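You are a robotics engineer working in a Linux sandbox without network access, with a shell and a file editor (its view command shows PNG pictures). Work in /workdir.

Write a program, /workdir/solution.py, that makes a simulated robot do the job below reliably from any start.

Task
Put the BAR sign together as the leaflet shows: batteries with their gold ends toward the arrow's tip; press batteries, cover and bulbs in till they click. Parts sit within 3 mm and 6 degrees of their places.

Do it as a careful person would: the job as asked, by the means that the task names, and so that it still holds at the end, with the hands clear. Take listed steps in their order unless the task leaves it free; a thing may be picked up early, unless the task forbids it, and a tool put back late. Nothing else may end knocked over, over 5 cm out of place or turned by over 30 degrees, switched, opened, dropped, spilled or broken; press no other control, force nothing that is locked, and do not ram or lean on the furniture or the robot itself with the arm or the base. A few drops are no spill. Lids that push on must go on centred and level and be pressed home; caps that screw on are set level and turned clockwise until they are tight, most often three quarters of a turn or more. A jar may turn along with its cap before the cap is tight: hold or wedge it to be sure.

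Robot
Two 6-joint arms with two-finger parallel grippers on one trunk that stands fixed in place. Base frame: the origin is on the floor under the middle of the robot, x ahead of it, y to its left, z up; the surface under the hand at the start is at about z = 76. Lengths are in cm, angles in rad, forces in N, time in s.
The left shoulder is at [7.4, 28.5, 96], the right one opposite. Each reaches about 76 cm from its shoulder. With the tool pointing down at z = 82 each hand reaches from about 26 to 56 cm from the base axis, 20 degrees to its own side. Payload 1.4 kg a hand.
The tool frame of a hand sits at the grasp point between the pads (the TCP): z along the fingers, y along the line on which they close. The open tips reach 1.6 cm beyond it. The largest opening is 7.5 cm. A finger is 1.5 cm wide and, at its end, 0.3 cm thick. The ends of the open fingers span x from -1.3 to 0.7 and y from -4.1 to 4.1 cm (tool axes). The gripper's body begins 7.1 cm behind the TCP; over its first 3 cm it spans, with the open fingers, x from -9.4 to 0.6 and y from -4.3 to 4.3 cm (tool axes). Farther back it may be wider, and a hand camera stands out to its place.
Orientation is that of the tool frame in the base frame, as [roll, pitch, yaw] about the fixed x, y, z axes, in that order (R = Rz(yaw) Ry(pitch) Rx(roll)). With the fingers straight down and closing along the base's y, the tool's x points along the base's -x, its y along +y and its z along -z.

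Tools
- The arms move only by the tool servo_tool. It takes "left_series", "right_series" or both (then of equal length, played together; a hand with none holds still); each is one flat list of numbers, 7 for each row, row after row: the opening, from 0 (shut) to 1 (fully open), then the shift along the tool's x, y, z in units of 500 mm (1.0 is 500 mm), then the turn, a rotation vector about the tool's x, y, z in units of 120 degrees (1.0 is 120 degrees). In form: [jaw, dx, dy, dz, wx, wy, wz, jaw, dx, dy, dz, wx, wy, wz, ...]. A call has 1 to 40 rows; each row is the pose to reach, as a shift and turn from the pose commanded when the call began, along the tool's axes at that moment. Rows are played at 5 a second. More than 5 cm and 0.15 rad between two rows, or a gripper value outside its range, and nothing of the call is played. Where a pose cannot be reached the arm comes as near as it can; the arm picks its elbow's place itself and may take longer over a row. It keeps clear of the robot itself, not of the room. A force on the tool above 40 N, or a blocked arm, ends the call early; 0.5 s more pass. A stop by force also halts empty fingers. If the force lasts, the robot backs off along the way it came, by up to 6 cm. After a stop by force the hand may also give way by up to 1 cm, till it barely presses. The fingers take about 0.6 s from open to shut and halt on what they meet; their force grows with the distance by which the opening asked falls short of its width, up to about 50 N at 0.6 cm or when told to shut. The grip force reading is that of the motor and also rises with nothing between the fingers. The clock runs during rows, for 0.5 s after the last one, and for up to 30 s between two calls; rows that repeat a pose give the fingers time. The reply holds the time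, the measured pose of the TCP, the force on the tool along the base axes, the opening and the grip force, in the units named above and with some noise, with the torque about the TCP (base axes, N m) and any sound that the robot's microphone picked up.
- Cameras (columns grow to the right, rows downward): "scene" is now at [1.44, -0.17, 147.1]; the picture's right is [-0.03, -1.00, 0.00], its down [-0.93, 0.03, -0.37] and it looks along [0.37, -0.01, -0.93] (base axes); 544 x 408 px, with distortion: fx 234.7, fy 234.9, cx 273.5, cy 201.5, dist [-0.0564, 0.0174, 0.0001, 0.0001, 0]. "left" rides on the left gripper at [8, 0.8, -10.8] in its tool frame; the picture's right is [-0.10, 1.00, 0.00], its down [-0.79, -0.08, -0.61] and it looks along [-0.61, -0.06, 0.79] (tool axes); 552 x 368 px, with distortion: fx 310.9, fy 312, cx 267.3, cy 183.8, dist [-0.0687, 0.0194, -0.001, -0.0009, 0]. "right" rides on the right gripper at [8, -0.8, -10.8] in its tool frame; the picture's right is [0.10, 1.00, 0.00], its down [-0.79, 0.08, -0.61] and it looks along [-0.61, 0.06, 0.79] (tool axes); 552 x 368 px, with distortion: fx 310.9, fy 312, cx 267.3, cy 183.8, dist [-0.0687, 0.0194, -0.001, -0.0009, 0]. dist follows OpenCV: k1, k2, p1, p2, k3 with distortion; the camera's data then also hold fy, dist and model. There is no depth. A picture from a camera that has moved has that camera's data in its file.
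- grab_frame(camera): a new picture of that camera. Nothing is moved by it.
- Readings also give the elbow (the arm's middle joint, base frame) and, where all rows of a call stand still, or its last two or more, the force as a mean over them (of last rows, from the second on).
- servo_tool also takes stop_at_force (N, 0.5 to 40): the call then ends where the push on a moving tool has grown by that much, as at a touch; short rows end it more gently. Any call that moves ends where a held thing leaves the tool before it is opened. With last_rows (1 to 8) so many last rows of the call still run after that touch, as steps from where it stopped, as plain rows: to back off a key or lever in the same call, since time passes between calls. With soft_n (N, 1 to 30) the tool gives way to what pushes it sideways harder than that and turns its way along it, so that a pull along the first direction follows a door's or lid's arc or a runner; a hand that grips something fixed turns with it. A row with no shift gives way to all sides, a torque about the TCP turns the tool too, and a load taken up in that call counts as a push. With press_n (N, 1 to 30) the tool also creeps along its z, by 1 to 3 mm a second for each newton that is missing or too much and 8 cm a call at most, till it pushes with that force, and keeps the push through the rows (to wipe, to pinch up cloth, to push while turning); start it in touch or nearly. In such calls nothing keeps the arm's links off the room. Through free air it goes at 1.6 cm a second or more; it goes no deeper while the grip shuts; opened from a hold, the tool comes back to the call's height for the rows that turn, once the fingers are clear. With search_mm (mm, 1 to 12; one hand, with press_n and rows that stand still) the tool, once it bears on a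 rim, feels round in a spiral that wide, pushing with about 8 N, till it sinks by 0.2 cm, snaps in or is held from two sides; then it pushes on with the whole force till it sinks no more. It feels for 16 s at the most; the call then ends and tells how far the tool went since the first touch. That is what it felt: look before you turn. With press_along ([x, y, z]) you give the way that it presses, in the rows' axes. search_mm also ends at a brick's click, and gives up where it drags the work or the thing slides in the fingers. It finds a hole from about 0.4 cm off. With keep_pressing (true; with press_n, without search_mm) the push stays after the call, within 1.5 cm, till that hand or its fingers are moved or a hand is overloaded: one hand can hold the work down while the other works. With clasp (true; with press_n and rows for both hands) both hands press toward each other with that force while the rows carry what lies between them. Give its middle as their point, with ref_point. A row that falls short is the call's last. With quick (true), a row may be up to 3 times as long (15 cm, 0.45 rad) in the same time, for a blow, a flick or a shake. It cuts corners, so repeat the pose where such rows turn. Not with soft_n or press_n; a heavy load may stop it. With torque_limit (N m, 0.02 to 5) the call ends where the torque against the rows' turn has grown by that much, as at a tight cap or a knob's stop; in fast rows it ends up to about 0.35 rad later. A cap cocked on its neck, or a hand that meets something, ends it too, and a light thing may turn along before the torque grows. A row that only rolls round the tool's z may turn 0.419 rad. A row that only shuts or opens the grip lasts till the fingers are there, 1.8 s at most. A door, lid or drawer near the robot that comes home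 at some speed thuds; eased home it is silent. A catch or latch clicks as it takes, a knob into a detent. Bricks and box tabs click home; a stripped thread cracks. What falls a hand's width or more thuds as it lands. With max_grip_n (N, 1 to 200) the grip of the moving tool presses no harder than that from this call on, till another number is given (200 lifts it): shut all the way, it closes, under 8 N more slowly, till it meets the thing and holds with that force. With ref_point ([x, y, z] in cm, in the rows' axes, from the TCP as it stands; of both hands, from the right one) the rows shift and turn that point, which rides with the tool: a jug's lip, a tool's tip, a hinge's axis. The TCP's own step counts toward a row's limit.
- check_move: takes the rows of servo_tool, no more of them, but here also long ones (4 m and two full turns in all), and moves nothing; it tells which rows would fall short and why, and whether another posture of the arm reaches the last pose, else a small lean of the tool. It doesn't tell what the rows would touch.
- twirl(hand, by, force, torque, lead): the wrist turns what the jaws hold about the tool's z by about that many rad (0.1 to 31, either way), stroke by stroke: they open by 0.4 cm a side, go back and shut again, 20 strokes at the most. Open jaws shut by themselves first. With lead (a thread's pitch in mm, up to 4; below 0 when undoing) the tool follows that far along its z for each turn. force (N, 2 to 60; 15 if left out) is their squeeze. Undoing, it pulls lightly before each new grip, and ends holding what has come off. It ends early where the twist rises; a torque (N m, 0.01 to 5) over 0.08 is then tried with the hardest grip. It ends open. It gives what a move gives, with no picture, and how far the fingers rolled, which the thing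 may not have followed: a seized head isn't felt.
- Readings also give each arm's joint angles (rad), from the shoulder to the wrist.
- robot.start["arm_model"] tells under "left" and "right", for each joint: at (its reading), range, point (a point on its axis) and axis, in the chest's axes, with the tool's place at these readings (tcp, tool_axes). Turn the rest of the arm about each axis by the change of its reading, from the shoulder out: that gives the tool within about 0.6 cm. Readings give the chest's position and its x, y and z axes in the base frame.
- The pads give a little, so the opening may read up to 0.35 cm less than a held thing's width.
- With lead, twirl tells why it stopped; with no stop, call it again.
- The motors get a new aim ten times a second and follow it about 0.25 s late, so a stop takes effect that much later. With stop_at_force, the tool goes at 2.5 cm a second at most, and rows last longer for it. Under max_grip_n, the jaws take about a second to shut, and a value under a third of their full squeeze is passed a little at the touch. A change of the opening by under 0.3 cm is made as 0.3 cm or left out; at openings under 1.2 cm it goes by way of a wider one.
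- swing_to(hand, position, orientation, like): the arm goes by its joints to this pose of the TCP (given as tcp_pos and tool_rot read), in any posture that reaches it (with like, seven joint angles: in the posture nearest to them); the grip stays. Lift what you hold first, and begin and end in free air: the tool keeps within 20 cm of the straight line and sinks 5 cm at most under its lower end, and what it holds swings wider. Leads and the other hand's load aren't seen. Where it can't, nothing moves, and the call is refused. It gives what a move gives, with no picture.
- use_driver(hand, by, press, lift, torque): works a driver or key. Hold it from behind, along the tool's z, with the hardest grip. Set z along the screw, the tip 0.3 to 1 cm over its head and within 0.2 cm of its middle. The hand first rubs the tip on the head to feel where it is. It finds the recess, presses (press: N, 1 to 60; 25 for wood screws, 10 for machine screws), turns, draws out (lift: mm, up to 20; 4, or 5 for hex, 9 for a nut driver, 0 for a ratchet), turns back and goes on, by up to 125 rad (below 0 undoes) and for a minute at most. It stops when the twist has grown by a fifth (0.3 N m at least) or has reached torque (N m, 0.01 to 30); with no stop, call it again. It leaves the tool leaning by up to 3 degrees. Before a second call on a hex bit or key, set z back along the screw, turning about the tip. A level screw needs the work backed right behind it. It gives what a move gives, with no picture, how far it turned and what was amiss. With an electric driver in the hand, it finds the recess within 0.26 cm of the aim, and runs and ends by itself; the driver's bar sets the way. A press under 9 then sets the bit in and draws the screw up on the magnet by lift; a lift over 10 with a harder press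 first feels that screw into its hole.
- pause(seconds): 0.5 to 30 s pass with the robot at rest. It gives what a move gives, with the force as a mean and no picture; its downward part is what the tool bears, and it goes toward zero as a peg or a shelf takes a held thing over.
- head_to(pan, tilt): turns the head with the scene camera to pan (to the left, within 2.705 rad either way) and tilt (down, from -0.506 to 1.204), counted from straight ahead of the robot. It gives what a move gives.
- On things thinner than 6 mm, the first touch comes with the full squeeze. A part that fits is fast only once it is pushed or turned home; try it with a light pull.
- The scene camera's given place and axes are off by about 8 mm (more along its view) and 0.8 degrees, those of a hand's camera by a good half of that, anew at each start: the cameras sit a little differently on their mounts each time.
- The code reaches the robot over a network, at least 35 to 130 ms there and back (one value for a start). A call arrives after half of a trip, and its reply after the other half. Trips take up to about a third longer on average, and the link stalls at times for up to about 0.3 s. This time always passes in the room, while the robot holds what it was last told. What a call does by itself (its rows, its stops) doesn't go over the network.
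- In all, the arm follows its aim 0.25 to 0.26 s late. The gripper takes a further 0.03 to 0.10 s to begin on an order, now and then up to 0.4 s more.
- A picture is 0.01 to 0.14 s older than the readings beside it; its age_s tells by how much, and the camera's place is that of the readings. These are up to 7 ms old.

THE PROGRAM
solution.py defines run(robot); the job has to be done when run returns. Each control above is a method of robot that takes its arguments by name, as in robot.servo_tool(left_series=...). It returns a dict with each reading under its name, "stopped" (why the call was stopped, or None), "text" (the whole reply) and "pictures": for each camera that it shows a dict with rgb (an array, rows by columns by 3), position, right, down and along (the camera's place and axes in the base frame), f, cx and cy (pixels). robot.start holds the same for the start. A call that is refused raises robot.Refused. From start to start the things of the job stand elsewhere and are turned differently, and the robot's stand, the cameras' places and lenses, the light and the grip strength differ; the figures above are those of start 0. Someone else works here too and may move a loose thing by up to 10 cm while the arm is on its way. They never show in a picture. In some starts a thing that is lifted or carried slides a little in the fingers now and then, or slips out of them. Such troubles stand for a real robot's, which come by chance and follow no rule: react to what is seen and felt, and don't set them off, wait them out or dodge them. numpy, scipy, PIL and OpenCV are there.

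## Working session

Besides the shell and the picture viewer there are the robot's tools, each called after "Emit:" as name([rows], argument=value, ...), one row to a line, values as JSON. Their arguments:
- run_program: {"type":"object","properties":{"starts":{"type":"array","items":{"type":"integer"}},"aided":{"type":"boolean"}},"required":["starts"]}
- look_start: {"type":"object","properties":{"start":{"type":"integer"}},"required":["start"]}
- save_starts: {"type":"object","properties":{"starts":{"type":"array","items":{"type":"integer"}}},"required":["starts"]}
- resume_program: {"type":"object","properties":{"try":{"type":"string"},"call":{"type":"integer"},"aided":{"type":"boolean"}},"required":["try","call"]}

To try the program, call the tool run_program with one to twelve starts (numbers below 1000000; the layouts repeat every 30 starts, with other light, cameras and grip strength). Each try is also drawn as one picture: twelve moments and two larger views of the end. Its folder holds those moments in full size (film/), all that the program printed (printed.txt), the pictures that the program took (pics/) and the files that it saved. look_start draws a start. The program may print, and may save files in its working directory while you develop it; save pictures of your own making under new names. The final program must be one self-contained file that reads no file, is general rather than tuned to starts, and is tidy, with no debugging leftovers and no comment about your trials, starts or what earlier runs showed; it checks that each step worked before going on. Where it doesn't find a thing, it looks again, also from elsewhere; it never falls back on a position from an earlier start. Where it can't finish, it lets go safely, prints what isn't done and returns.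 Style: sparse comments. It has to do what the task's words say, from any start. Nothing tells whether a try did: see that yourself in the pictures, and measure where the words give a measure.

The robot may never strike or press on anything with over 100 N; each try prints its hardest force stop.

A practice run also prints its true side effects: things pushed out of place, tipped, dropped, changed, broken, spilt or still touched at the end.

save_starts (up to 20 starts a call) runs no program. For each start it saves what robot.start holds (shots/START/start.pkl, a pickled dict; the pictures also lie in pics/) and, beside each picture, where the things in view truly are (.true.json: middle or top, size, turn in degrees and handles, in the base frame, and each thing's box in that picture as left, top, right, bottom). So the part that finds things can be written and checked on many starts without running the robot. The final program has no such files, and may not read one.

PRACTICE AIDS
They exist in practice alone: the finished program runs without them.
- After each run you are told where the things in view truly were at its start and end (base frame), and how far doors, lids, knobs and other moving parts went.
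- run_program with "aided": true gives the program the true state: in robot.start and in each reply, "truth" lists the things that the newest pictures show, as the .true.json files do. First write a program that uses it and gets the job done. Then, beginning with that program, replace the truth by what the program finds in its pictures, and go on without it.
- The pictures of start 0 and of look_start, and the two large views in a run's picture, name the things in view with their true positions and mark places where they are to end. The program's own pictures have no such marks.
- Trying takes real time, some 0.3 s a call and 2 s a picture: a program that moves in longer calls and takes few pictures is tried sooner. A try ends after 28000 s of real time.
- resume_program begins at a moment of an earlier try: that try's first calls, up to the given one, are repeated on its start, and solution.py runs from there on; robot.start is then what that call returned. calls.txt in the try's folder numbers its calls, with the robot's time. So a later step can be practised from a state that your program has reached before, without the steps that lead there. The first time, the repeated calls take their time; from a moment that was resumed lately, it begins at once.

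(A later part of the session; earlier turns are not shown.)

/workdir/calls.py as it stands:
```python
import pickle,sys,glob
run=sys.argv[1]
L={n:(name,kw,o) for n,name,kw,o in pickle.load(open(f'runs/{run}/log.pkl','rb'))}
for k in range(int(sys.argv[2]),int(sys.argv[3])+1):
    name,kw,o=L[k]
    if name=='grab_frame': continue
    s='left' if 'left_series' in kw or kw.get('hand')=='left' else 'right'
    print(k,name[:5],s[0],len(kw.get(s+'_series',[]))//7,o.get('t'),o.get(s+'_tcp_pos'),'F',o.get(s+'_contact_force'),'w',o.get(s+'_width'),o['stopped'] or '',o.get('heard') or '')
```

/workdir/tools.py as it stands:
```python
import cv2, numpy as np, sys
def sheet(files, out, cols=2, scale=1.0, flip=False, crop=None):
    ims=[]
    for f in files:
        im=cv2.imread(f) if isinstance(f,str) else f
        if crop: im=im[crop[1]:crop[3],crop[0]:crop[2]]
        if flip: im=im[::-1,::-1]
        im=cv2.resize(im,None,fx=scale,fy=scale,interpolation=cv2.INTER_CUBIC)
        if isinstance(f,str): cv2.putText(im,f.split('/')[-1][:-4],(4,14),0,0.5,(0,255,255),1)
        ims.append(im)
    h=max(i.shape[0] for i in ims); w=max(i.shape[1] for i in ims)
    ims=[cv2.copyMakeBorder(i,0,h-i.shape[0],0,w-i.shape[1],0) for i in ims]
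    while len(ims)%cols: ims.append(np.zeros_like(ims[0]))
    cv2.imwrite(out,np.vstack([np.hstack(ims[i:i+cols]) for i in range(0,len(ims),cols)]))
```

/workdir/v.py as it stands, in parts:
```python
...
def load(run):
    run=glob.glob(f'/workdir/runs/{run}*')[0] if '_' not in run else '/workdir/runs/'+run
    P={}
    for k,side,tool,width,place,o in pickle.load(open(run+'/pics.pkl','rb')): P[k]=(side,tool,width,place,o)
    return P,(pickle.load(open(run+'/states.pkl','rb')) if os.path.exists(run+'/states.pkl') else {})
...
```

```bash
cd /workdir && cat src/h_job.py
```

```text
# ---------------------------------------------------------------- the job

class Job(Planner):
    """While a part is held, grip is its pose in the tool's frame."""
    arm = part = grip = anchors = width = place = None

    def prepare(self):
        for arm in self.arms:
            arm.measure_mount()
        pic = self.find_board()
        self.find_sign(pic)
        self.survey(pic)
        for arm in self.arms:
            if not (self.calibrate(arm) or self.calibrate(arm)):
                raise Trouble(f'the {arm.side} hand does not see the sign')

    # -------- finding parts

    def sightings(self, part, pic):
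        homes = self.board.pose @ part.homes
        homes = homes[self.vacant(part, pic, homes)]
        for _, T in search(pic, part, homes, (0, 0, 0, 0.3, 0.3, 0), 8):
            yield homes[norm(homes[:, :3, 3] - T[:3, 3]).argmin()]
        yield from (T for _, T in self.hunt(part, pic))

    def survey(self, pic):
        for part in self.parts[::-1]:
            if part.pose is None:
                part.pose = next(self.sightings(part, pic), None)

    def view(self, place, back, side=1):
        """A picture of a place from the nearer hand. Far out, the hand rolls so that its camera still looks from above."""
        for arm in sorted(self.arms, key=lambda arm: norm(arm.base - place)):
            turns = [hand_turn(heading(place - arm.base), tilt * DEG, side * arm.outward * 1.3 * (tilt > 25)) for tilt in range(10, 56, 5)]
            goal = arm.first_reached([pose(place, turn) @ pose(-back * Z) for turn in turns])
            if goal is not None:
                self.use(arm)
                arm.travel(goal, self.boxes())
                return arm.picture()
        return None

    def adopt(self, part, fit):
        part.sure = bool(fit)
        if fit:
            part.pose = part.tidy(fit.pose)
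        return part.sure

    def spot(self, part, pic, within):
        return self.adopt(part, self.fit_part(part, pic, part.pose, within))

    def inspect(self, part):
        pictures = ((self.view(part.pose[:3, 3], back, side), within) for back, side, within in ((10, 1, 3.5), (15, -1, 8)))
        fits = (self.fit_part(part, pic, part.pose, within) for pic, within in pictures if pic)
        return self.adopt(part, best_fit(filter(None, fits), 0.66, 14, 0.85))

    def locate(self, part):
        """Makes sure of a part's pose; looks for it all over the table if it is not where it was."""
        if part.sure or part.pose is not None and self.inspect(part):
            return
        part.pose = None
        for part.pose in list(self.sightings(part, self.scene()))[:4]:
            if self.inspect(part):
                return
        part.pose = None
        raise Trouble(f'the {part.name} is not in sight')

    def review(self):
        """Looks over the table and the sign for things that are no longer where they were."""
        pic = self.scene()
        self.find_sign(pic)
        covered = any(part.fitted and part.name == 'cover' for part in self.parts)
        for part in self.parts:
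            part.sure = False
            if part.pose is None or covered and part.name == 'battery':
                continue
            if climb(pic, part, part.pose, np.array([0, 0, 0.05, 0.5, 0.5, 0.1]) * (0.3 if part.fitted else 1))[0] < 0.55:
                part.pose = part.seat = None
        self.survey(pic)

    # -------- taking and holding

    def hover(self, part, arm, tool, opening):
        """Sees the part from above a tool pose, and moves that pose along with it."""
        self.use(arm)
        arm.travel(shifted(tool, HOVER), self.boxes(), opening)
        before = part.pose
        if not self.spot(part, arm.picture(), 1.5):
            raise Trouble(f'the {part.name} is not where it was')
        now = min((part.pose @ twin for twin in part.twins), key=lambda T: norm(between(before, T)))
        return (now @ inv(before) if part.skewed else pose(now[:3, 3] - before[:3, 3])) @ tool

    def approach(self, part, arm, hold, tool):
        """Hovers over the part until the hand is in line with it; changes the hold if the planned one turns out poor."""
        for _ in range(4):
            aimed, moved = tool, self.hover(part, arm, tool, min(hold[1] + part.room, FULL))
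            (cost,), (tool,) = self.grasps(arm, part, [hold], self.boxes(part))
            if cost > 12:
                ways = [way for way in self.pickups(part) if way[1] is arm]
                if not ways:
                    return None, None
                _, _, hold, tool = min(ways, key=lambda way: way[0] + 3 * norm(between(moved, way[3]) * (6, 6, 6, 1, 1, 1)))
            if norm(between(aimed, tool) * (6, 6, 6, 1, 1, 1)) < 1:
                break
        return hold, tool

    def descend(self, arm, tool):
        self.shunned += (tool,)
        arm.straight(shifted(tool, 2.8 * Z), shifted(tool, 0.5 * Z), shifted(tool, 0.25 * Z), tool, step=0.8)
        if arm.tool[2, 3] > tool[2, 3] + 0.15:
            arm.straight(shifted(tool, min(arm.tool[2, 3] - tool[2, 3], 0.4) * -Z))
        if arm.tool[2, 3] > tool[2, 3] + 0.45:
            raise Trouble('a finger met something')

    def take(self, part, arm, hold, tool):
        """Picks the part up; False if, seen from close by, it offers no grip."""
        hold, tool = self.approach(part, arm, hold, tool)
        if hold is None:
            return False
        self.descend(arm, tool)
        seen = inv(arm.tool) @ part.pose
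        arm.grip(0)
        if not 0.7 * hold[1] < arm.width < hold[1] + 0.8:
            raise Trouble(f'the {part.name} was missed')
        self.arm, self.part, self.width, part.sure = arm, part, arm.width, False
        self.grip = part.pinched(seen)
        self.anchors = [self.grip]
        arm.load = apply(self.grip, part.hull)
        arm.rise(3.5)
        self.fit_held(arm.picture(), pose(self.grip[:3, 3], seen[:3, :3]))
        self.anchors, self.shunned = [self.grip], self.shunned[:-1]
        return True

    def holding(self):
        return self.part is not None and self.arm.width > 0.6 * self.width

    def fit_held(self, pic, *others):
        """Measures how the part sits in the fingers. The anchors, grips trusted before, stand in for what the picture can't tell."""
        arm, part, tool = self.arm, self.part, self.arm.tool
        if not self.holding():
            raise Trouble(f'the {part.name} slipped out')
        screens = self.screens(part) + carried(self.sign.pose, self.sign.frames)

        def fits(grips, play):
            for grip, reaches in itertools.product(grips, ([4, 3, 2, 2], [10, 7, 4, 3, 2, 2])):
                fit = Fit(pic, tool @ grip, part.edges, play, reaches, screens, tool @ pose(grip[:3, 3]))
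                fit.grip = part.unspun(inv(tool) @ fit.pose, self.grip)
                fit.slip = min(norm(between(anchor, fit.grip) * (2, 2, 2, 1, 1, 1)) for anchor in self.anchors)
                fit.score -= 8 * fit.slip
                if clearance(PADS, carried(fit.grip, part.solid)).min() < 0:
                    yield fit

        known = [*self.anchors, *others, *(self.anchors[0] @ roll for roll in part.rolls)]
        fit = best_fit(fits(known, part.play * (1 if others else 0.5)), 0.66, 10, 0.8)
        if not fit or fit.slip > 0.4:
            steps = grid([0], np.arange(-3, 4) * 0.15, [0], np.arange(-3, 4) * 0.4, [0], np.arange(-3, 4) * 0.4)
            middle = pose(self.grip[:3, 3])
            poses = tool @ middle @ np.array([motion(d) for d in steps]) @ inv(middle) @ self.grip
            grips = [inv(tool) @ T for _, T in search(pic, part, poses, [0.06] * 3 + [0.2] * 3, 4, 0.5)]
            fit = best_fit(fits(known + grips, part.play * 1.3), 0.55, 0)
        if fit and fit.count >= 10:
            self.grip, self.width = fit.grip, arm.width
            self.anchors = [fit.grip] * int(fit.slip > 0.4) + self.anchors
        part.pose = tool @ self.grip
        arm.load = apply(self.grip, part.hull)
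        return fit

    def carry(self, place):
        self.part.pose = None
        self.arm.travel(place @ inv(self.grip), self.boxes())

    def glide(self, place, *heights, step=2.5):
        self.arm.straight(*(shifted(place, height * Z) @ inv(self.grip) for height in heights), step=step)

    def drop_grip(self):
        self.part.pose, self.arm.load = self.arm.tool @ self.grip, np.zeros((0, 3))
        self.arm = self.part = self.grip = None

    def release(self):
        arm = self.arm
        arm.push(-Z)
        arm.grip(self.width + self.part.room / 2)
        self.drop_grip()
        arm.rise(4)
        arm.grip(FULL)
        return arm.picture()

    def set_down(self, seat=None):
        """Puts the held part where it can best be taken to its seat from, or else aside."""
        arm, part = self.arm, self.part
        if not self.sign.sure:
            self.find_sign(self.scene())
        for lift, aside in itertools.product((0, 0.35, 0.8), (seat is None, seat is not None)):
            stops = self.stops(part, aside)
            cost, tools = self.set_downs(arm, part, shifted(stops, lift * Z), (inv(self.grip), self.width))
            if len(stops) and cost.min() < NEVER:
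                break
        else:
            raise Trouble(f'there is no place for the {part.name}')
        place = tools[(cost if seat is None else cost + self.onward(part, seat, stops)).argmin()] @ self.grip
        self.carry(shifted(place, 2 * Z))
        self.fit_held(arm.picture())
        self.glide(place, 1.2, -0.35, step=0.25)
        self.spot(part, self.release(), 2.0)

    # -------- making room

    def turn(self, part):
        """Nudges a slab that lies too far out to be gripped as it is turned."""
        arm = min(self.arms, key=lambda arm: norm(arm.base - part.pose[:3, 3]))
        tool, shift = self.nudge(arm, part) if part.skewed else (None, None)
        if tool is None:
            return False
        tool = self.hover(part, arm, tool, 0)
        self.descend(arm, tool)
        part.sure = False
        arm.straight(shifted(tool, shift), step=0.25)
        arm.straight(shifted(tool, 0.6 * shift))
        arm.rise(4)
        self.shunned = self.shunned[:-1]
        return True

    def free(self, part, *freeing):
        """Makes a part easier to grip by setting aside what is in the way, or by turning it."""
        blockers = [other for other in self.blockers(part) if other not in freeing]
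        if not blockers and self.turn(part):
            return
        near = [other for other in self.loose if other.pose is not None and other not in (part, *freeing)]
        for other in blockers or sorted(near, key=lambda other: norm(other.pose[:3, 3] - part.pose[:3, 3]))[:1]:
            self.locate(other)
            ways = self.pickups(other)
            if ways and self.take(other, *ways[0][1:]):
                return self.set_down()
            return self.free(other, part, *freeing)
        raise Trouble(f'the {part.name} cannot be gripped')

    # -------- seating

    def observe(self, seat, tracking=True):
        """Looks at the held part and the sign in one picture; returns the part's offset from the seat."""
        pic = self.arm.picture()
        self.fit_held(pic)
        fit = self.fit_target(self.sign, self.arm, pic)
        if not fit and not tracking:
            fit = self.fit_target(self.sign, self.arm, pic, rough=True)
            self.sign.sure = bool(fit)
            if not fit:
                raise Trouble('the sign is not where it was')
        if fit:
            self.move_sign(fit.pose)
            self.place = fit.pose @ seat
        return self.part.pose[:3, 3] - self.place[:3, 3]

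    def line_up(self, seat, aside):
        """Brings the held part to just over its seat, looking after each move."""
        for _ in range(4):
            rough = norm((self.part.pose - self.place)[:2, 3]) > 0.6
            self.glide(shifted(self.place, aside), self.part.entry + 1.6, self.part.entry + (1.3 if rough else 0.6))
            if norm((self.observe(seat) - aside)[:2]) < 0.27 and not rough:
                break

    def press(self):
        """Presses the held part harder and harder; tells whether it clicked."""
        arm = self.arm
        for force in range(9, 40, 6):
            if 'snap' in arm.heard or arm.astray or arm.force[2] > 32:
                break
            arm.push(-force * Z)
        return 'snap' in arm.heard

    def insert(self, seat):
        """Lowers the held part into its seat. The camera judges distance least well, so further tries vary that."""
        arm, part = self.arm, self.part
        self.carry(shifted(self.sign.pose @ seat, HOVER))
        self.observe(seat, tracking=False)
        arm.heard = ''
        for attempt, vary in enumerate(part.blur * np.array([0, 0, -1, 1, 0, -1.7, 1.7, 0])):
            aside = vary * unit((part.pose - arm.tool @ arm.mount)[:3, 3] * (1, 1, 0))
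            self.line_up(seat, aside)
            self.glide(shifted(self.place, aside), part.entry + 0.35, part.entry + 0.05, part.entry - 0.3)
            arm.push(-4 * Z, arm.aim)
            off = self.observe(seat)
            inside = off[2] < part.entry - 0.28 + 0.03 * attempt and norm(off[:2]) < 0.6
            if 'snap' in arm.heard or inside and (not part.clicks or self.press()):
                return self.release()
            arm.rise(part.entry + 1.6 + (self.place - part.pose)[2, 3])
        raise Trouble(f'the {part.name} does not go in')

    def seated(self, part, seat, arm, pic):
        """Whether the picture shows the part in its seat; None if it can't tell."""
        sign = self.fit_target(self.sign, arm, pic)
        place = (sign.pose if sign else self.sign.pose) @ seat
        screens = self.screens(part) + carried(self.sign.pose, self.sign.frames)
        fit = best_fit((Fit(pic, place, part.edges, part.spread, reaches, screens) for reaches in ([4, 3, 2, 2], [12, 8, 5, 3, 2])), 0.6, 20, 0.85)
        if not fit:
            return None
        off = between(place, fit.pose)
        return norm(off[3:]) < 0.3 and norm(off[:3]) < 5 * DEG

    def advance(self, name, seat):
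        """Brings a part one step nearer to its seat; tells whether it is there."""
        place = (self.sign.pose @ seat)[:3, 3]
        choices = sorted((part for part in self.loose if part.name == name),
                         key=lambda part: NEVER if part.pose is None else norm(part.pose[:3, 3] - place) + 4 * part.pose[0, 3] - 60 * part.sure)
        for part in choices[:2]:
            self.locate(part)
            for other in self.loose:
                if not (other.sure or other.pose is None or len(other.homes)) and norm(other.pose[:2, 3] - part.pose[:2, 3]) < 18:
                    self.inspect(other)
            way = self.plan(part, seat)
            if way:
                break
        else:
            self.free(choices[0])
            return False
        _, arm, hold, tool, direct = way
        planned = tuple(self.seatings(arm, part, seat, [hold])[1]) if direct else ()
        if not self.take(part, arm, hold, tool):
            return False
        (cost,), (tool,) = self.seatings(arm, part, seat, [(inv(self.grip), self.width)])
        self.shunned += planned
        if cost > (NEVER / 2 if direct else part.relay):
            self.set_down(seat)
            return False
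        seat = inv(self.sign.pose) @ tool @ self.grip
        pic = self.insert(seat)
        part.pose = self.sign.pose @ seat
        if part.clicks or self.seated(part, seat, arm, pic):
            part.seat, self.shunned = seat, ()
        return part.fitted

    def empty_hands(self, name=None, seat=None):
        """Gets the hands up and empty after a step that failed. A part of the given name is kept near its seat."""
        for arm in self.arms:
            arm.regain()
            if arm is self.arm and not self.holding():
                self.drop_grip()
            if arm is not self.arm and arm.opening == 0:
                arm.grip(arm.width + 1 if arm.width > 0.5 else 0)
            if arm.gaps(arm.tool[None], self.boxes(self.part), arm.width)[0] < 2:
                arm.rise(3)
        if self.part:
            self.set_down(seat if self.part.name == name else None)

    def install(self, name, seat):
        upset = False
        for _ in range(18):
            try:
                if upset:
                    self.empty_hands(name, seat)
                    self.review()
                upset = False
                if self.advance(name, seat):
                    return
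            except Trouble as trouble:
                print(f'Trying again: {trouble}.')
                upset = True
        raise Trouble(f'the {name} is not in its place')

    def unfilled(self, seats):
        return [(name, seat) for name, seat in seats if not any(part.fitted and norm((part.seat - seat)[:3, 3]) < 0.7 for part in self.parts)]

    def assemble(self):
        """Follows the leaflet, and looks the sign over before the cover hides the batteries and again at the end."""
        self.prepare()
        for seats in (SEATS[:2], SEATS):
            for _ in range(3):
                for name, seat in self.unfilled(seats):
                    self.install(name, seat)
                self.review()
                if not self.unfilled(seats):
                    break

    def withdraw(self):
        """Leaves the hands empty and clear; a part that can't be taken anywhere is lowered where it is."""
        for attempt in range(4):
            try:
                if self.holding() and attempt > 1:
                    hull = apply(self.arm.tool, self.arm.load)
                    self.arm.straight(shifted(self.arm.tool, Z * (self.ground(self.part)(hull) - hull[:, 2]).max()))
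                    self.release()
                self.empty_hands()
                return self.use(None)
            except Trouble as trouble:
                print(f'While withdrawing: {trouble}.')


def run(robot):
    job = Job(robot)
    try:
        job.assemble()
    except (Trouble, robot.Refused) as trouble:
        print(f'Giving up: {trouble}.')
    job.withdraw()
    missing = [part.name for part in job.loose]
    print('Not done: ' + ', '.join(missing) if missing else 'The sign is assembled.')
```

```bash
cd /workdir && python3 calls.py 031_start31 70 82; cat v.py; ls runs/031_start31; ls tries 2>/dev/null | tail -3
```

```text
70 servo l 4 125.7 [59.33, 33.5, 81.27] F [0.4, -0.7, 0.6] w 2.06  
71 servo l 3 126.9 [59.24, 33.42, 85.29] F [-0.8, 0.2, -1.7] w 2.06  
72 servo l 4 128.7 [59.25, 33.41, 85.32] F [2.4, 0.9, 0.4] w 7.5  
74 servo l 26 134.6 [19.77, 50.38, 98.8] F [1.5, 1.6, 2.1] w 7.5  
76 servo r 29 141.9 [70.45, -32.98, 87.16] F [-7.7, -1.5, -0.1] w 7.5  
78 servo r 35 150.2 [68.98, -33.53, 91.89] F [-1.8, -0.2, -0.9] w 7.5  
80 servo r 23 156.2 [60.66, -32.34, 88.34] F [-13.6, 0.2, -2.8] w 7.5  
82 servo r 6 158.8 [63.77, -33.06, 84.05] F [2.1, 0.7, 1.2] w 6.0  
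# usage: python3 v.py run call[:what[:half]] ...   (draws the state's model edges over the picture, as known at the NEXT picture)
import sys
exec(open('/workdir/lib.py').read()); exec(open('/workdir/dev.py').read())
from tools import sheet
def load(run):
    run=glob.glob(f'/workdir/runs/{run}*')[0] if '_' not in run else '/workdir/runs/'+run
    P={}
    for k,side,tool,width,place,o in pickle.load(open(run+'/pics.pkl','rb')): P[k]=(side,tool,width,place,o)
    return P,(pickle.load(open(run+'/states.pkl','rb')) if os.path.exists(run+'/states.pkl') else {})
def pic_of(P,k):
    side,tool,width,place,o=P[k]
    p=Picture(o['pictures'][side]); p.place=place; p.n=k; p.tool=tool; p.width=width; p.raw=np.asarray(o['pictures'][side]['rgb']); p.truth=o.get('truth'); p.side=side
    if side!='scene':
        for piece in hand_outlines(width): p.cover(apply(inv(place)@tool,piece))
    return p
def job_of(S,k,cls=None):
    import types
    return revive(types.SimpleNamespace(),pickle.loads(S[k]),cls or Job)
def zoom(p,c,half=70,size=500,dots=(),gamma=1.0,label=''):
    c=p.pixels(np.array(c,float)) if len(c)==3 else np.array(c,float)
    k=size/(2*half)*(1 if p.side=='scene' else -1)
    M=np.array([[k,0,size/2-k*c[0]],[0,k,size/2-k*c[1]]])
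    im=cv2.warpAffine((255*(p.raw[...,::-1]/255.)**gamma).astype(np.uint8),M,(size,size),flags=cv2.INTER_CUBIC)
    for D,col in dots:
        D=np.array(D,float)
        if not len(D): continue
        for u in (p.pixels(D) if D.shape[1]==3 else D)@M[:,:2].T+M[:,2]:
            if np.abs(u).max()<5000: cv2.circle(im,tuple(int(a) for a in np.round(u*4)),5,col,-1,cv2.LINE_AA,2)
    cv2.putText(im,f'{p.n} {label}',(4,16),0,.6,(0,255,255),1)
    return im
def edgedots(p,thing,T): return apply(T,np.vstack([e[1] for e in thing.edges((inv(T)@p.place)[:3,3])]))
def whole(p,gamma=1.0):
    im=(255*(p.raw[...,::-1]/255.)**gamma).astype(np.uint8)
    im=np.ascontiguousarray(im if p.side=='scene' else im[::-1,::-1]); cv2.putText(im,f'{p.n}',(4,16),0,.6,(0,255,255),1); return im
if __name__=='__main__':
    P,S=load(sys.argv[1]); ims=[whole(pic_of(P,int(k)),.8) for k in sys.argv[2:]]
    ims=[cv2.resize(i,(552,368)) for i in ims]
    while len(ims)%3 and len(ims)>3: ims.append(ims[0]*0)
    cv2.imwrite('v/a.png',np.vstack([np.hstack(ims[i:i+3]) for i in range(0,len(ims),3)]))
calls.txt
film
film.png
log.pkl
out.txt
pics
pics.pkl
printed.txt
solution.py
states.pkl
```

```bash
cd /workdir && cat src/g_plan.py src/f_room.py
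```

```text
# ---------------------------------------------------------------- choosing grips

NEVER, HOVER = 1e3, 3.5 * Z


class Planner(Room):
    """Chooses arms, holds and stopping places. Costs are sums of small risks; NEVER marks what cannot be done."""
    shunned = ()

    def costs(self, arm, tools, openings, boxes, spare):
        """The cost of standing at each tool pose, from the arm's stretch and the hand's nearness to the boxes."""
        shape, tools = tools.shape[:-2], tools.reshape(-1, 4, 4)
        openings, cost = np.broadcast_to(openings, shape).ravel(), np.full(len(tools), NEVER)
        live = np.flatnonzero(norm((tools[:, :3, 3] - 20 * tools[:, :3, 2] - arm.base)[:, :2]) < 57)
        if len(live):
            margin = arm.inverse(shifted(tools[live], HOVER))[1]
            live, margin = live[margin > spare], margin[margin > spare]
            cost[live] = 20 * np.maximum(0.55 - margin, 0) ** 2 + 6 * np.exp(-margin / 0.06)
        for opening in np.unique(openings[live]):
            mine, balls = live[openings[live] == opening], hand_points(opening)
            P = balls[:, :3] @ tools[mine, :3, :3].transpose(0, 2, 1) + tools[mine, None, :3, 3]
            radius = np.broadcast_to(balls[:, 3] + 0.5 * (balls[:, 3] > 0), P.shape[:2])
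            owner = np.broadcast_to(np.arange(len(mine))[:, None], P.shape[:2])
            P, radius, owner = P.reshape(-1, 3), radius.ravel(), owner.ravel()
            order = np.argsort(P[:, 2] - radius)
            P, radius, owner = P[order], radius[order], owner[order]
            bottom = P[:, 2] - radius
            for B, half in boxes:
                low = np.searchsorted(bottom, B[2, 3] + np.abs(B[2, :3]) @ half + 1)
                gaps, near = np.full(len(mine), 9.0), clearance(P[:low], [(B, half)], 4.2) - radius[:low]
                np.minimum.at(gaps, owner[:low][near < 1], near[near < 1])
                cost[mine] += np.where(gaps > 0.04, 5 * np.exp(-np.maximum(gaps, 0) / 0.2), NEVER)
        for failed in self.shunned:
            cost += 5 * np.exp(-np.square((tools - failed)[:, :3] * (4, 4, 4, 0.7)).sum((1, 2)))
        return cost.reshape(shape)

    def least(self, arm, places, turns, extra, holds, room, boxes, spare=0.015):
        """For each place and hold, the least cost over the turns of the part, and the tool pose that gives it."""
        tools = places[:, None, None] @ np.array(turns)[None, None] @ np.array([hold[0] for hold in holds])[None, :, None]
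        openings = np.minimum(np.round(np.array([[hold[1] + room] for hold in holds]) * 4) / 4, FULL)
        cost = self.costs(arm, tools, openings, boxes, spare) + extra
        best = cost.argmin(2)
        i, j = np.indices(best.shape)
        return cost[i, j, best], tools[i, j, best]

    def grasps(self, arm, part, holds, boxes):
        """Cost and tool pose of picking the part up where it lies, for each hold."""
        cost, tools = self.least(arm, part.pose[None], part.twins, part.awkwardness(part.twins), holds, part.room, boxes)
        return cost[0], tools[0]

    def seatings(self, arm, part, seat, holds):
        """Cost and tool pose of putting the part in its seat, for each hold. A hold not yet taken needs more margin."""
        room, spare = (0.1, 0.06) if len(arm.load) else (0.6, 0.14)
        cost, tools = self.least(arm, (self.sign.pose @ seat)[None], part.twins, part.awkwardness(part.twins), holds, room,
                                 self.boxes(part), spare)
        return cost[0] + (np.arccos(-tools[0, :, 2, 2]) / (28 * DEG)) ** 4, tools[0]

    def stops(self, part, aside=False):
        """Free, level places where the part can be set down, in all its turns: between the arms, or aside."""
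        columns = np.arange(18, 43, 4) if aside else np.arange(-16, 13, 4)
        places = apply(self.board.pose, grid(columns, (-31, -26, -21, -10, -5), [0]))
        ground, ring = self.ground(part), grid(*[np.linspace(-1, 1, 9) * (norm(part.half[:2]) + 1.2)] * 2, [0])
        under = ground(places[:, None] + ring)
        places[:, 2] = under.max(1) + part.half[2]
        places = places[(np.ptp(under, axis=1) < 0.05) & (under.max(1) < TABLE + BOARD_HEIGHT + 0.1) & (places[:, 0] > 32)]
        return np.array([level(p, yaw) for p in places for yaw in np.arange(part.stances) * np.pi / 8]).reshape(-1, 4, 4)

    def onward(self, part, seat, stops):
        """What it costs to pick the part up at each stop and seat it."""
        total, holds, boxes = np.full(len(stops), NEVER), part.holds, self.boxes(part)
        turns = [twin for twin in part.twins if twin[2, 2] > 0.9999]
        for arm in self.arms:
            cost = self.seatings(arm, part, seat, holds)[0] + [hold[2] for hold in holds]
            best = [i for i in np.argsort(cost)[:4] if cost[i] < NEVER]
            if best:
                picking = self.least(arm, stops, turns, 0, [holds[i] for i in best], part.room, boxes)[0]
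                total = np.minimum(total, (picking + cost[best]).min(1))
        return np.minimum(total, 25 + 0.2 * norm(stops[:, :2, 3] - (38, 0)))

    def set_downs(self, arm, part, stops, hold):
        """Cost and tool pose of setting the part down at each stop; it may be let go leaning."""
        leans = [pose(R=rot(hold[0][:3, 1] * lean)) for lean in part.leans]
        leans = [shifted(T, Z * (-part.half[2] - apply(T, part.hull)[:, 2].min())) for T in leans]
        turns = [twin @ lean for lean in leans for twin in part.twins if twin[2, 2] > 0.9999]
        extra = np.repeat(np.square(part.leans) * 30, len(turns) // len(leans))
        cost, tools = self.least(arm, stops, turns, extra, [hold], part.room, self.boxes(part))
        return cost[:, 0], tools[:, 0]

    def pickups(self, part, *ignored):
        """Ways to pick the part up, as (cost, arm, hold, tool pose), cheapest first."""
        holds, boxes, ways = part.holds + part.skewed, self.boxes(part, *ignored), []
        for arm in self.arms:
            ways += [(cost + hold[2], arm, hold, tool) for hold, cost, tool in zip(holds, *self.grasps(arm, part, holds, boxes)) if cost < NEVER]
        return sorted(ways, key=lambda way: way[0])

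    def plan(self, part, seat):
        """The best way to pick the part up, followed by whether it is then seated or only handed on."""
        pickups, stops, ways, sides = self.pickups(part), self.stops(part), [], {}
        for arm in self.arms:
            mine = [way for way in pickups if way[1] is arm][:600]
            if mine:
                seating = self.seatings(arm, part, seat, [way[2] for way in mine])[0]
                ways += [(way[0] + cost, *way[1:], True) for way, cost in zip(mine, seating)]
        if pickups and len(stops) and min(way[0] for way in ways) > part.relay:
            onward = self.onward(part, seat, stops)
            for way in pickups:
                sides.setdefault((way[1], *np.round(way[2][0][:3, 1] / 1.5)), []).append(way)
            ways += [(cost + part.relay + (self.set_downs(arm, part, stops, hold)[0] + onward).min(), arm, hold, tool, False)
                     for side in sides.values() for cost, arm, hold, tool in side[:2]]
        best = min(ways, key=lambda way: way[0], default=None)
        return best if best and best[0] < NEVER else None

    def blockers(self, part):
        """The fewest loose parts that keep the hand from a good grip on this one."""
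        others = [other for other in self.loose if other is not part and other.pose is not None]
        choices = []
        for cost, arm, hold, tool in self.pickups(part, *others)[:150]:
            opening = min(hold[1] + part.room, FULL)
            near = [other for other in others if arm.gaps(tool[None], carried(other.pose, other.solid), opening)[0] < 0.8]
            choices.append((cost + 3 * len(near), near))
        return min(choices, key=lambda choice: choice[0], default=(0, []))[1]

    @staticmethod
    def stretch(arm, T):
        """How hard a slab is to reach at this pose: its distance, and more if it does not face the arm."""
        out = T[:3, 3] - arm.base
        return norm(out[:2]) + 3 * abs((heading(T[:3, 0]) - heading(out) + np.pi / 4) % (np.pi / 2) - np.pi / 4)

    def nudge(self, arm, part):
        """A sideways push that turns and draws a slab toward the arm: the shut hand's pose before it, and its shift."""
        centre, out, options = part.pose[:3, 3], unit((part.pose[:3, 3] - arm.base) * (1, 1, 0)), []
        hands = grid(heading(out) + np.arange(-2, 3) * 0.26, (0.35, 0.55, 0.75, 0.9, 1.05), (-np.pi / 2, 0, np.pi / 2), (1, 1.5))
        for side, end, veer in itertools.product(range(4), (-1, -0.5, 0, 0.5, 1), (-0.45, 0, 0.45)):
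            face = part.pose @ level((0, 0, 0), side * np.pi / 2)
            spot = apply(face, (-part.half[side % 2], end * (part.half[1 - side % 2] - 1.0), 0))
            inward = unit(face[:3, 0] * (1, 1, 0))
            push, lever = 1.8 * rot(Z * veer) @ inward, np.cross(Z, spot - centre) / 2.7
            slide = np.linalg.solve(np.eye(3) + np.outer(lever, lever), push)
            after = pose(centre + slide, rot(Z * (lever @ slide) / 2.7) @ part.pose[:3, :3])
            gain = self.stretch(arm, part.pose) - self.stretch(arm, after) - max(slide @ out, 0)
            for way, tilt, roll, gap in hands if gain > 0.15 else []:
                turn = hand_turn(way, tilt, roll)
                start = pose(spot - gap * inward - turn @ (0.2, 0, 1.3), turn)
                options.append((start, push + (gap - 0.45) * inward, tilt ** 2 + gap - 8 * gain))
        if not options:
            return None, None
        starts, shifts, cost = (np.array(column) for column in zip(*options))
        ends = np.array([shifted(T, shift) for T, shift in zip(starts, shifts)])
        cost += self.costs(arm, starts, 0, self.boxes(), 0.05) + self.costs(arm, ends, 0, self.boxes(part), 0.05)
        return (starts[cost.argmin()], shifts[cost.argmin()]) if cost.min() < NEVER / 2 else (None, None)

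# ---------------------------------------------------------------- what is where

# Views for learning an arm's errors: the thing, a place in its frame, and the hand's azimuth, least tilt and roll.
VIEWS = {
    'left': [('sign', (0, -6, 14), -10, 20, 0), ('sign', (-9, -4, 9), 0, 25, 0), ('sign', (9, -5, 10), -20, 25, 0),
             ('sign', (-13, -4, 8), 0, 20, 80), ('sign', (-4, -13, 10), 0, 10, -30), ('sign', (14, -13, 10), 10, 15, 0)],
    'right': [('sign', (15, -7, 14), 35, 22, 0), ('sign', (10, -11, 11), 50, 20, 0), ('sign', (17, -5, 8), 35, 28, 0),
              ('sign', (18, -14, 10), 40, 10, 30), ('board', (20, -10, 17), 0, 10, 0), ('board', (27, -4, 15), -5, 12, 0)],
}
TABLE_TOP, TRUNK = block((15, -120, TABLE - 10), (130, 120, TABLE)), block((-15, -11, 60), (16.5, 11, 125))
TILTS = [rot(rot(Z * way * np.pi / 4) @ X * angle * DEG) for way in range(8) for angle in (8, 16, 24, 32)]


class Room:
    """Both arms, and what is known of the things on the table."""

    def __init__(self, robot):
        self.robot = robot
        self.arms = [Arm(robot, 'left'), Arm(robot, 'right')]
        self.parts = [Battery(), Battery(), Cover(), Tile('B', 'cream'), Tile('A', 'yellow'), Tile('R', 'teal')]
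        self.parts += [Bulb(colour) for colour, places in SOCKETS.items() for _ in places]
        self.board, self.sign, self.eye = Board(), Sign(self.parts), None

    @property
    def loose(self):
        return [part for part in self.parts if not part.fitted]

    def solids(self, *skipped):
        things = [thing for thing in [self.board, self.sign] + self.parts if thing.pose is not None and thing not in skipped]
        astray = self.sign in things and not self.sign.sure
        return [box for thing in things for box in carried(thing.pose, thing.solid)] + (carried(self.board.pose, [self.board.sign_room]) if astray else [])

    def boxes(self, *skipped):
        """All that a hand has to keep clear of."""
        backdrop = [] if self.board.pose is None else carried(self.board.pose, self.board.backdrop)
        return [TABLE_TOP, TRUNK] + backdrop + self.solids(*skipped)

    def screens(self, *skipped):
        """All that can hide an edge from a camera."""
        things = [thing for thing in [self.board, self.sign] + self.loose if thing.pose is not None and thing not in skipped]
        return [box for thing in things for box in carried(thing.pose, thing.screen)]

    def ground(self, *skipped):
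        """A function that gives the height of the topmost surface under points."""
        def cell(P):
            return np.clip(np.round((P[..., :2] + (0, 100)) * 5), 0, 999).astype(np.int32)

        heights = np.full((1000, 1000), TABLE, np.float32)
        for C in sorted((apply(B, corners(half)) for B, half in self.solids(*skipped)), key=lambda C: C[:, 2].max()):
            cv2.fillConvexPoly(heights, cv2.convexHull(cell(C)), C[:, 2].max())
        return lambda P: heights[tuple(np.moveaxis(cell(P), -1, 0)[::-1])]

    def park(self, arm):
        home = pose((20, 48 * arm.outward, TABLE + 23), DOWN)
        if norm(arm.tool[:3, 3] - home[:3, 3]) > 4:
            arm.travel(home, self.boxes())

    def use(self, arm):
        for other in self.arms:
            if other is not arm:
                self.park(other)

    def scene(self):
        """A picture from the head, with the arms out of the way."""
        self.use(None)
        pic = Picture(self.robot.grab_frame(camera='scene')['pictures']['scene'])
        if self.eye is not None:
            pic.place = self.eye
        return pic

    def find_board(self):
        """The board, level and at its known height, fixes the head camera's place."""
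        top = TABLE + BOARD_HEIGHT
        places = grid(np.arange(40, 80, 1.5), np.arange(-35, 35, 1.5), np.arange(-110, -69, 4) * DEG)
        poses = np.array([level((x, y, top), yaw) for x, y, yaw in places])
        for pan, tilt in ((0, 0.95), (0, 1.1), (0.3, 0.9), (-0.3, 0.9)):
            self.robot.head_to(pan=pan, tilt=tilt)
            pic = self.scene()
            fit = best_fit((Fit(pic, guess, self.board.edges, [0.014] * 3 + [1.2] * 3, [5, 4, 3, 2], pivot=pic.place)
                            for _, guess in search(pic, self.board, poses, (0, 0, 0.03, 1, 1, 0), 2)), 0.45, 60)
            if fit:
                self.board.pose = flat(fit.pose, top)
                self.eye = pic.place = self.board.pose @ inv(fit.pose) @ pic.place
                return pic
        raise Trouble('the board is not in sight')

    def find_sign(self, pic):
        sign = self.sign
        places = grid(np.arange(-36, 20, 1.5), np.arange(-15, 13, 1.5), np.arange(-40, 41, 5) * DEG)
        poses = np.array([self.board.pose @ level((x, y, 0), yaw) for x, y, yaw in places])
        fit = best_fit((Fit(pic, guess, sign.edges, (0.002, 0.002, 0.05, 1, 1, 0.05), [3, 2, 2, 1.5], own=sign.screen)
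                        for _, guess in search(pic, sign, poses, (0, 0, 0.05, 1, 1, 0), 2)), 0.45, 90)
        if not fit:
            raise Trouble('the sign is not in sight')
        self.move_sign(fit.pose)

    def move_sign(self, seen):
        self.sign.pose, self.sign.sure = flat(seen, TABLE + BOARD_HEIGHT), True
        for part in self.parts:
            if part.fitted:
                part.pose = self.sign.pose @ part.seat

    def fit_target(self, target, arm, pic, rough=False):
        """Fits the sign or the board in a hand's picture. With rough, the arm may be far from where it is thought to be."""
        starts = [None]
        if rough:
            turns = np.arange(-14, 15, 1.75) * DEG
            steps = grid(turns, turns, (-0.07, 0, 0.07), [0], [0], (-2, 0, 2))
            poses = pic.place @ np.array([motion(d) for d in steps]) @ inv(pic.place) @ target.pose
            starts = [T for _, T in search(pic, target, poses, [0.03] * 3 + [0.6] * 3, 5, 1.2)]
        spread = [0.05] * 3 + [2] * 3 if rough else [0.02] * 3 + [0.7] * 3
        fits = (Fit(pic, target.pose, target.edges, spread, reaches, self.screens(target), arm.tool, start, target.screen)
                for start in starts for reaches in ([7, 5, 3, 2], [13, 9, 5, 3, 2], [24, 18, 14, 10, 7, 4, 2, 2]))
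        return best_fit(fits, 0.72 if rough else 0.66, 50 if rough else 28, 0.85)

    def calibrate(self, arm):
        """Learns an arm's errors from several views of the sign and the board."""
        self.use(arm)
        for name, place, azimuth, tilt, roll in VIEWS[arm.side]:
            target = getattr(self, name)
            turns = [hand_turn(azimuth * DEG, (tilt + more) * DEG, roll * DEG) for more in range(0, 31, 5)]
            goal = arm.first_reached([pose(apply(target.pose, place), turn) for turn in turns])
            if goal is not None:
                arm.travel(goal, self.boxes())
                if not arm.measured:
                    arm.measure_mount()
                pic = arm.picture()
                fit = (arm.sightings and self.fit_target(target, arm, pic)) or self.fit_target(target, arm, pic, rough=True)
                if fit:
                    arm.learn(target.pose @ inv(fit.pose) @ arm.tool, fit.info)
        return len(arm.sightings) >= 3

    def settled(self, part, places):
        """The poses in which a part can lie at these places: level, and tipped over a step where there is one."""
        ground, hull = self.ground(*self.loose), part.hull
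        poses = np.array([pose(p) for p in places]).reshape(-1, 1, 4, 4) @ np.array(part.rests)
        poses = poses.reshape(-1, 4, 4)
        poses = poses[part.tips | (poses[:, 2, 2] < 0.9) | (poses[:, 2, 3] < TABLE + BOARD_HEIGHT + part.half[2] + 0.1)]
        found = [poses, self.board.pose @ part.homes]
        for some in np.array_split(poses, len(poses) // 500 + 1) if part.tips else []:
            tipped = some[np.ptp(ground(some[:, None, :3, 3] + hull @ some[:, :3, :3].transpose(0, 2, 1)), axis=1) > 0.5]
            turns = np.array(TILTS) @ tipped[:, None, :3, :3]
            P = hull @ turns.swapaxes(2, 3)
            heights = (ground(P + tipped[:, None, None, :3, 3]) - P[..., 2]).max(2)
            rows, lowest = np.arange(len(tipped)), heights.argmin(1)
            tipped[:, :3, :3], tipped[:, 2, 3] = turns[rows, lowest], heights[rows, lowest]
            found.append(tipped)
        return np.concatenate(found)

    def vacant(self, part, pic, poses):
        """Whether each pose is clear of the other parts, and not in line with a like part that is already fitted."""
        P, eye = poses[..., :3, 3], pic.place[:3, 3]
        clear = clearance(P, self.solids(part, self.board, self.sign)) > 0.3
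        for other in self.parts:
            if other.fitted and other.name == part.name:
                clear &= norm(np.cross(other.pose[:3, 3] - eye, unit(P - eye))) > 1.7
        return clear

    def hunt(self, part, pic, near=None, within=3.0):
        """Poses at which the picture seems to show such a part, with their likeness, best first."""
        if near is None:
            P = apply(self.board.pose, grid(np.arange(-54, 54, 0.8), np.arange(-34, 23, 0.8), [0]))
            if part.colour == 'black':
                P = P[norm(apply(inv(self.sign.pose), P) - HOLDER * X) > 3]
        else:
            P = near[:3, 3] + grid(*[np.arange(-within, within + 0.1, 0.5)] * 2, [0])
        P[:, 2] = self.ground(*self.loose)(P)
        column = P[:, None] + np.linspace(0.6, 2 * part.half[2], 5)[:, None] * Z
        shown = sample(pic.colour(part.colour) * pic.free, pic.pixels(column)).max(1) > 0.3
        poses = self.settled(part, P[shown & (apply(inv(pic.place), P)[:, 2] > 4)])
        if near is not None:
            poses = np.concatenate([poses[norm(poses[:, :2, 3] - near[:2, 3]) < 1.5 * within], [near]])
        spread = np.multiply(part.spread, (0.6, 0.6, 0.8, 0.9, 0.9, 0.4) if part.tips else (0, 0, 5, 1, 1, near is not None))
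        found = search(pic, part, poses[self.vacant(part, pic, poses)], spread, 8)
        return [item for item in found if self.vacant(part, pic, item[1])]

    def fit_part(self, part, pic, near, within=3.0):
        """Fits a loose part that lies about at the given pose. A part that was seen well keeps its turn if the picture allows."""
        screens, ground, reaches = self.screens(part), self.ground(*self.loose), [7, 5, 3, 2, 2]
        centred = climb(pic, part, near, (0, 0, 0, 0.4, 0.4, 0.3))[1]
        if part.sure and part.skewed:
            fit = Fit(pic, centred, part.edges, np.multiply(part.spread, (0.15, 0.15, 0.15, 1, 1, 1)), reaches, screens)
            if fit.count >= 30 and fit.share > 0.88:
                return fit
        guesses = [near, centred] + [guess for _, guess in self.hunt(part, pic, near, within)]
        resting = []
        for fit in (Fit(pic, guess, part.edges, part.spread, reaches, screens) for guess in guesses):
            hull, match = apply(fit.pose, part.hull), likeness(pic, part, fit.pose[None])[0]
            toppled = 30 * abs(slant(fit.pose) - slant(near)) if part.sure else 8 * slant(fit.pose)
            fit.score += 150 * match - toppled * (not part.tips)
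            if match > 0.5 and (hull[:, 2] - ground(hull)).min() < 0.8 and fit.pose[2, 3] > ground(fit.pose[:3, 3]) - 1.5:
                resting += [fit] * int(self.vacant(part, pic, fit.pose))
        return best_fit(resting, 0.62, 14)
```

```bash
cd /workdir && python3 - <<'E'
import pickle
L=pickle.load(open('runs/031_start31/log.pkl','rb'))
print(type(L), len(L)); 
for k in range(72,80):
    e=L[k]
    print(k, type(e), [type(x) for x in e] if isinstance(e,(list,tuple)) else e.keys())
E
python3 v.py 031_start31 75 77 79 2>&1 | tail -1; cat dev.py | head -80
```

```text
<class 'list'> 342
72 <class 'tuple'> [<class 'int'>, <class 'str'>, <class 'dict'>, <class 'dict'>]
73 <class 'tuple'> [<class 'int'>, <class 'str'>, <class 'dict'>, <class 'dict'>]
74 <class 'tuple'> [<class 'int'>, <class 'str'>, <class 'dict'>, <class 'dict'>]
75 <class 'tuple'> [<class 'int'>, <class 'str'>, <class 'dict'>, <class 'dict'>]
76 <class 'tuple'> [<class 'int'>, <class 'str'>, <class 'dict'>, <class 'dict'>]
77 <class 'tuple'> [<class 'int'>, <class 'str'>, <class 'dict'>, <class 'dict'>]
78 <class 'tuple'> [<class 'int'>, <class 'str'>, <class 'dict'>, <class 'dict'>]
79 <class 'tuple'> [<class 'int'>, <class 'str'>, <class 'dict'>, <class 'dict'>]

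import pickle, sys, os, glob, time
np.set_printoptions(precision=2, suppress=True, linewidth=200)
class Spy:
    def __init__(s, robot, first=0):
        s.r, s.start, s.Refused, s.log, s.n, s.truth, s.loud, s.t = robot, robot.start, robot.Refused, [], first, robot.start.get('truth') or [], False, 0
    def __getattr__(s, name):
        f = getattr(s.r, name)
        def call(**kw):
            s.n += 1
            o = f(**kw)
            s.last = o; s.t = o.get('t', s.t)
            s.log.append((s.n, name, kw, {k: v for k, v in o.items() if k not in ('pictures', 'truth')}))
            if o.get('truth'): s.truth = o['truth']
            if name == 'grab_frame' and kw['camera'] == 'scene': PICS.append((s.n, 'scene', np.eye(4), 0, JOB[0].eye if JOB and JOB[0].eye is not None else np.eye(4), o))
            if name != 'grab_frame' and (s.loud or o.get('stopped') or o.get('heard')):
                side = 'left' if 'left_series' in kw or kw.get('hand') == 'left' else 'right'
                print('   ', s.n, name[:5], side[0], len(kw.get(side + '_series', [])) // 7, {k: v for k, v in kw.items() if 'series' not in k and k not in ('like', 'position', 'orientation', 'press_along')} or '', np.array(o[side + '_tcp_pos']), 'F', np.array(o[side + '_contact_force']), 'w', o[side + '_width'], (o.get('stopped') or '').replace('; the commanded pose is now the measured one', ' [reset]'), o.get('heard') or '')
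            return o
        return call
    def dump(s): pickle.dump(s.log, open('log.pkl', 'wb'))
    def find(s, part):
        name = {'battery': 'battery', 'cover': 'battery cover'}.get(part.name) or (part.colour + (' letter tile' if 'tile' in part.name else ' globe bulb'))
        T = [t for t in s.truth if t['name'] == name and 'centre' in t]
        if part.pose is not None: T.sort(key=lambda t: norm(np.array(t['centre']) - part.pose[:3, 3]))
        return T[0] if T else None
PICS, JOB = [], []
def brief(t): return '' if t is None else f"T{t['centre']} y{t['yaw']:.0f} t{t['tilt']}"
def rel(A, T):
    d = between(A, T); return f'{d[3:]} {np.round(d[:3] / DEG, 1)}'
def show(T): return 'None' if T is None else f'{T[:3, 3]} y{heading(T[:3, 0]) / DEG:.0f} t{slant(T) / DEG:.0f}'
def tl(T): return f'{np.arccos(-T[2, 2]) / DEG:.0f}'
def save(name, obj): pickle.dump(obj, open(name + '.pkl', 'wb'))
def fs(f): return 'nofit' if not f else f'{f.count}/{f.share:.2f}'
_picture = Arm.picture
def _spy_picture(a, *args, **kw):
    pic = _picture(a, *args, **kw)
    if isinstance(a.robot, Spy):
        PICS.append((a.robot.n, a.side, a.tool, a.width, pic.place, a.robot.last))
        if JOB: STATES[a.robot.n] = pickle.dumps(state(JOB[0]))
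    return pic
Arm.picture = _spy_picture
STATES = {}
def state(job):
    things = job.parts + [job.board, job.sign]
    def plain(v): return ('@arm', job.arms.index(v)) if isinstance(v, Arm) else ('@thing', things.index(v)) if isinstance(v, (Part, Board, Sign)) else v
    return dict(arms=[{k: v for k, v in a.__dict__.items() if k not in ('robot', 'reply')} for a in job.arms],
                things=[{k: plain(v) for k, v in t.__dict__.items() if k not in ('marks', 'holds', 'skewed', 'flanks', 'solid', 'fittings', 'floors', 'frames', 'parts')} for t in things],
                job={k: plain(v) for k, v in job.__dict__.items() if k not in ('robot', 'arms', 'parts', 'board', 'sign')})
def revive(robot, st, cls=None):
    import types
    job = (cls or Dev)(types.SimpleNamespace(start=pickle.load(open('/workdir/shots/0/start.pkl', 'rb')))); job.robot = robot
    things = job.parts + [job.board, job.sign]
    def rich(v): return (job.arms if v[0] == '@arm' else things)[v[1]] if isinstance(v, tuple) and len(v) == 2 and isinstance(v[0], str) and v[0][:1] == '@' else v
    for a, d in zip(job.arms, st['arms']): a.__dict__.update(d); a.robot = robot
    for t, d in zip(things, st['things']): t.__dict__.update({k: rich(v) for k, v in d.items()})
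    job.__dict__.update({k: rich(v) for k, v in st['job'].items()})
    if 'anchor' in job.__dict__: job.anchors = [job.anchor]
    return job
def resume(r, run, call):
    job = revive(r, pickle.loads(pickle.load(open(f'/workdir/runs/{run}/states.pkl', 'rb'))[call])); r.n = call; JOB[:] = [job]
    return job
class Dev(Job):
    def say(s, *a): print(getattr(s.robot, 'n', ''), *a)
    def tr(s, part): return brief(s.robot.find(part)) if isinstance(s.robot, Spy) else ''
    def survey(s, pic):
        new = [p for p in s.parts if p.pose is None]; first = len(new) == 14
        super().survey(pic)
        s.say('board', show(s.board.pose), 'sign', show(s.sign.pose))
        for p in s.loose:
            if p in new and (not first or not len(p.homes) or p.pose is None): print('   ', p.name, show(p.pose), s.tr(p))
    def calibrate(s, arm):
        ok = super().calibrate(arm); s.say('calibrated', arm.side, len(arm.sightings)); return ok
    def fit_part(s, part, pic, near, within=3.0):
        f = super().fit_part(part, pic, near, within); s.say(' spot', part.name, fs(f), show(f.pose) if f else '', s.tr(part)); return f
    def plan(s, part, seat, *a, **k):
        w = super().plan(part, seat, *a, **k)
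        s.say(' plan', part.name, w and f'{w[0]:.1f} {w[1].side} tilt {tl(w[3])} span {w[2][1]:.1f} direct {w[4]}'); return w
    def advance(s, name, seat):
        STATES[s.robot.n] = pickle.dumps(state(s))
```

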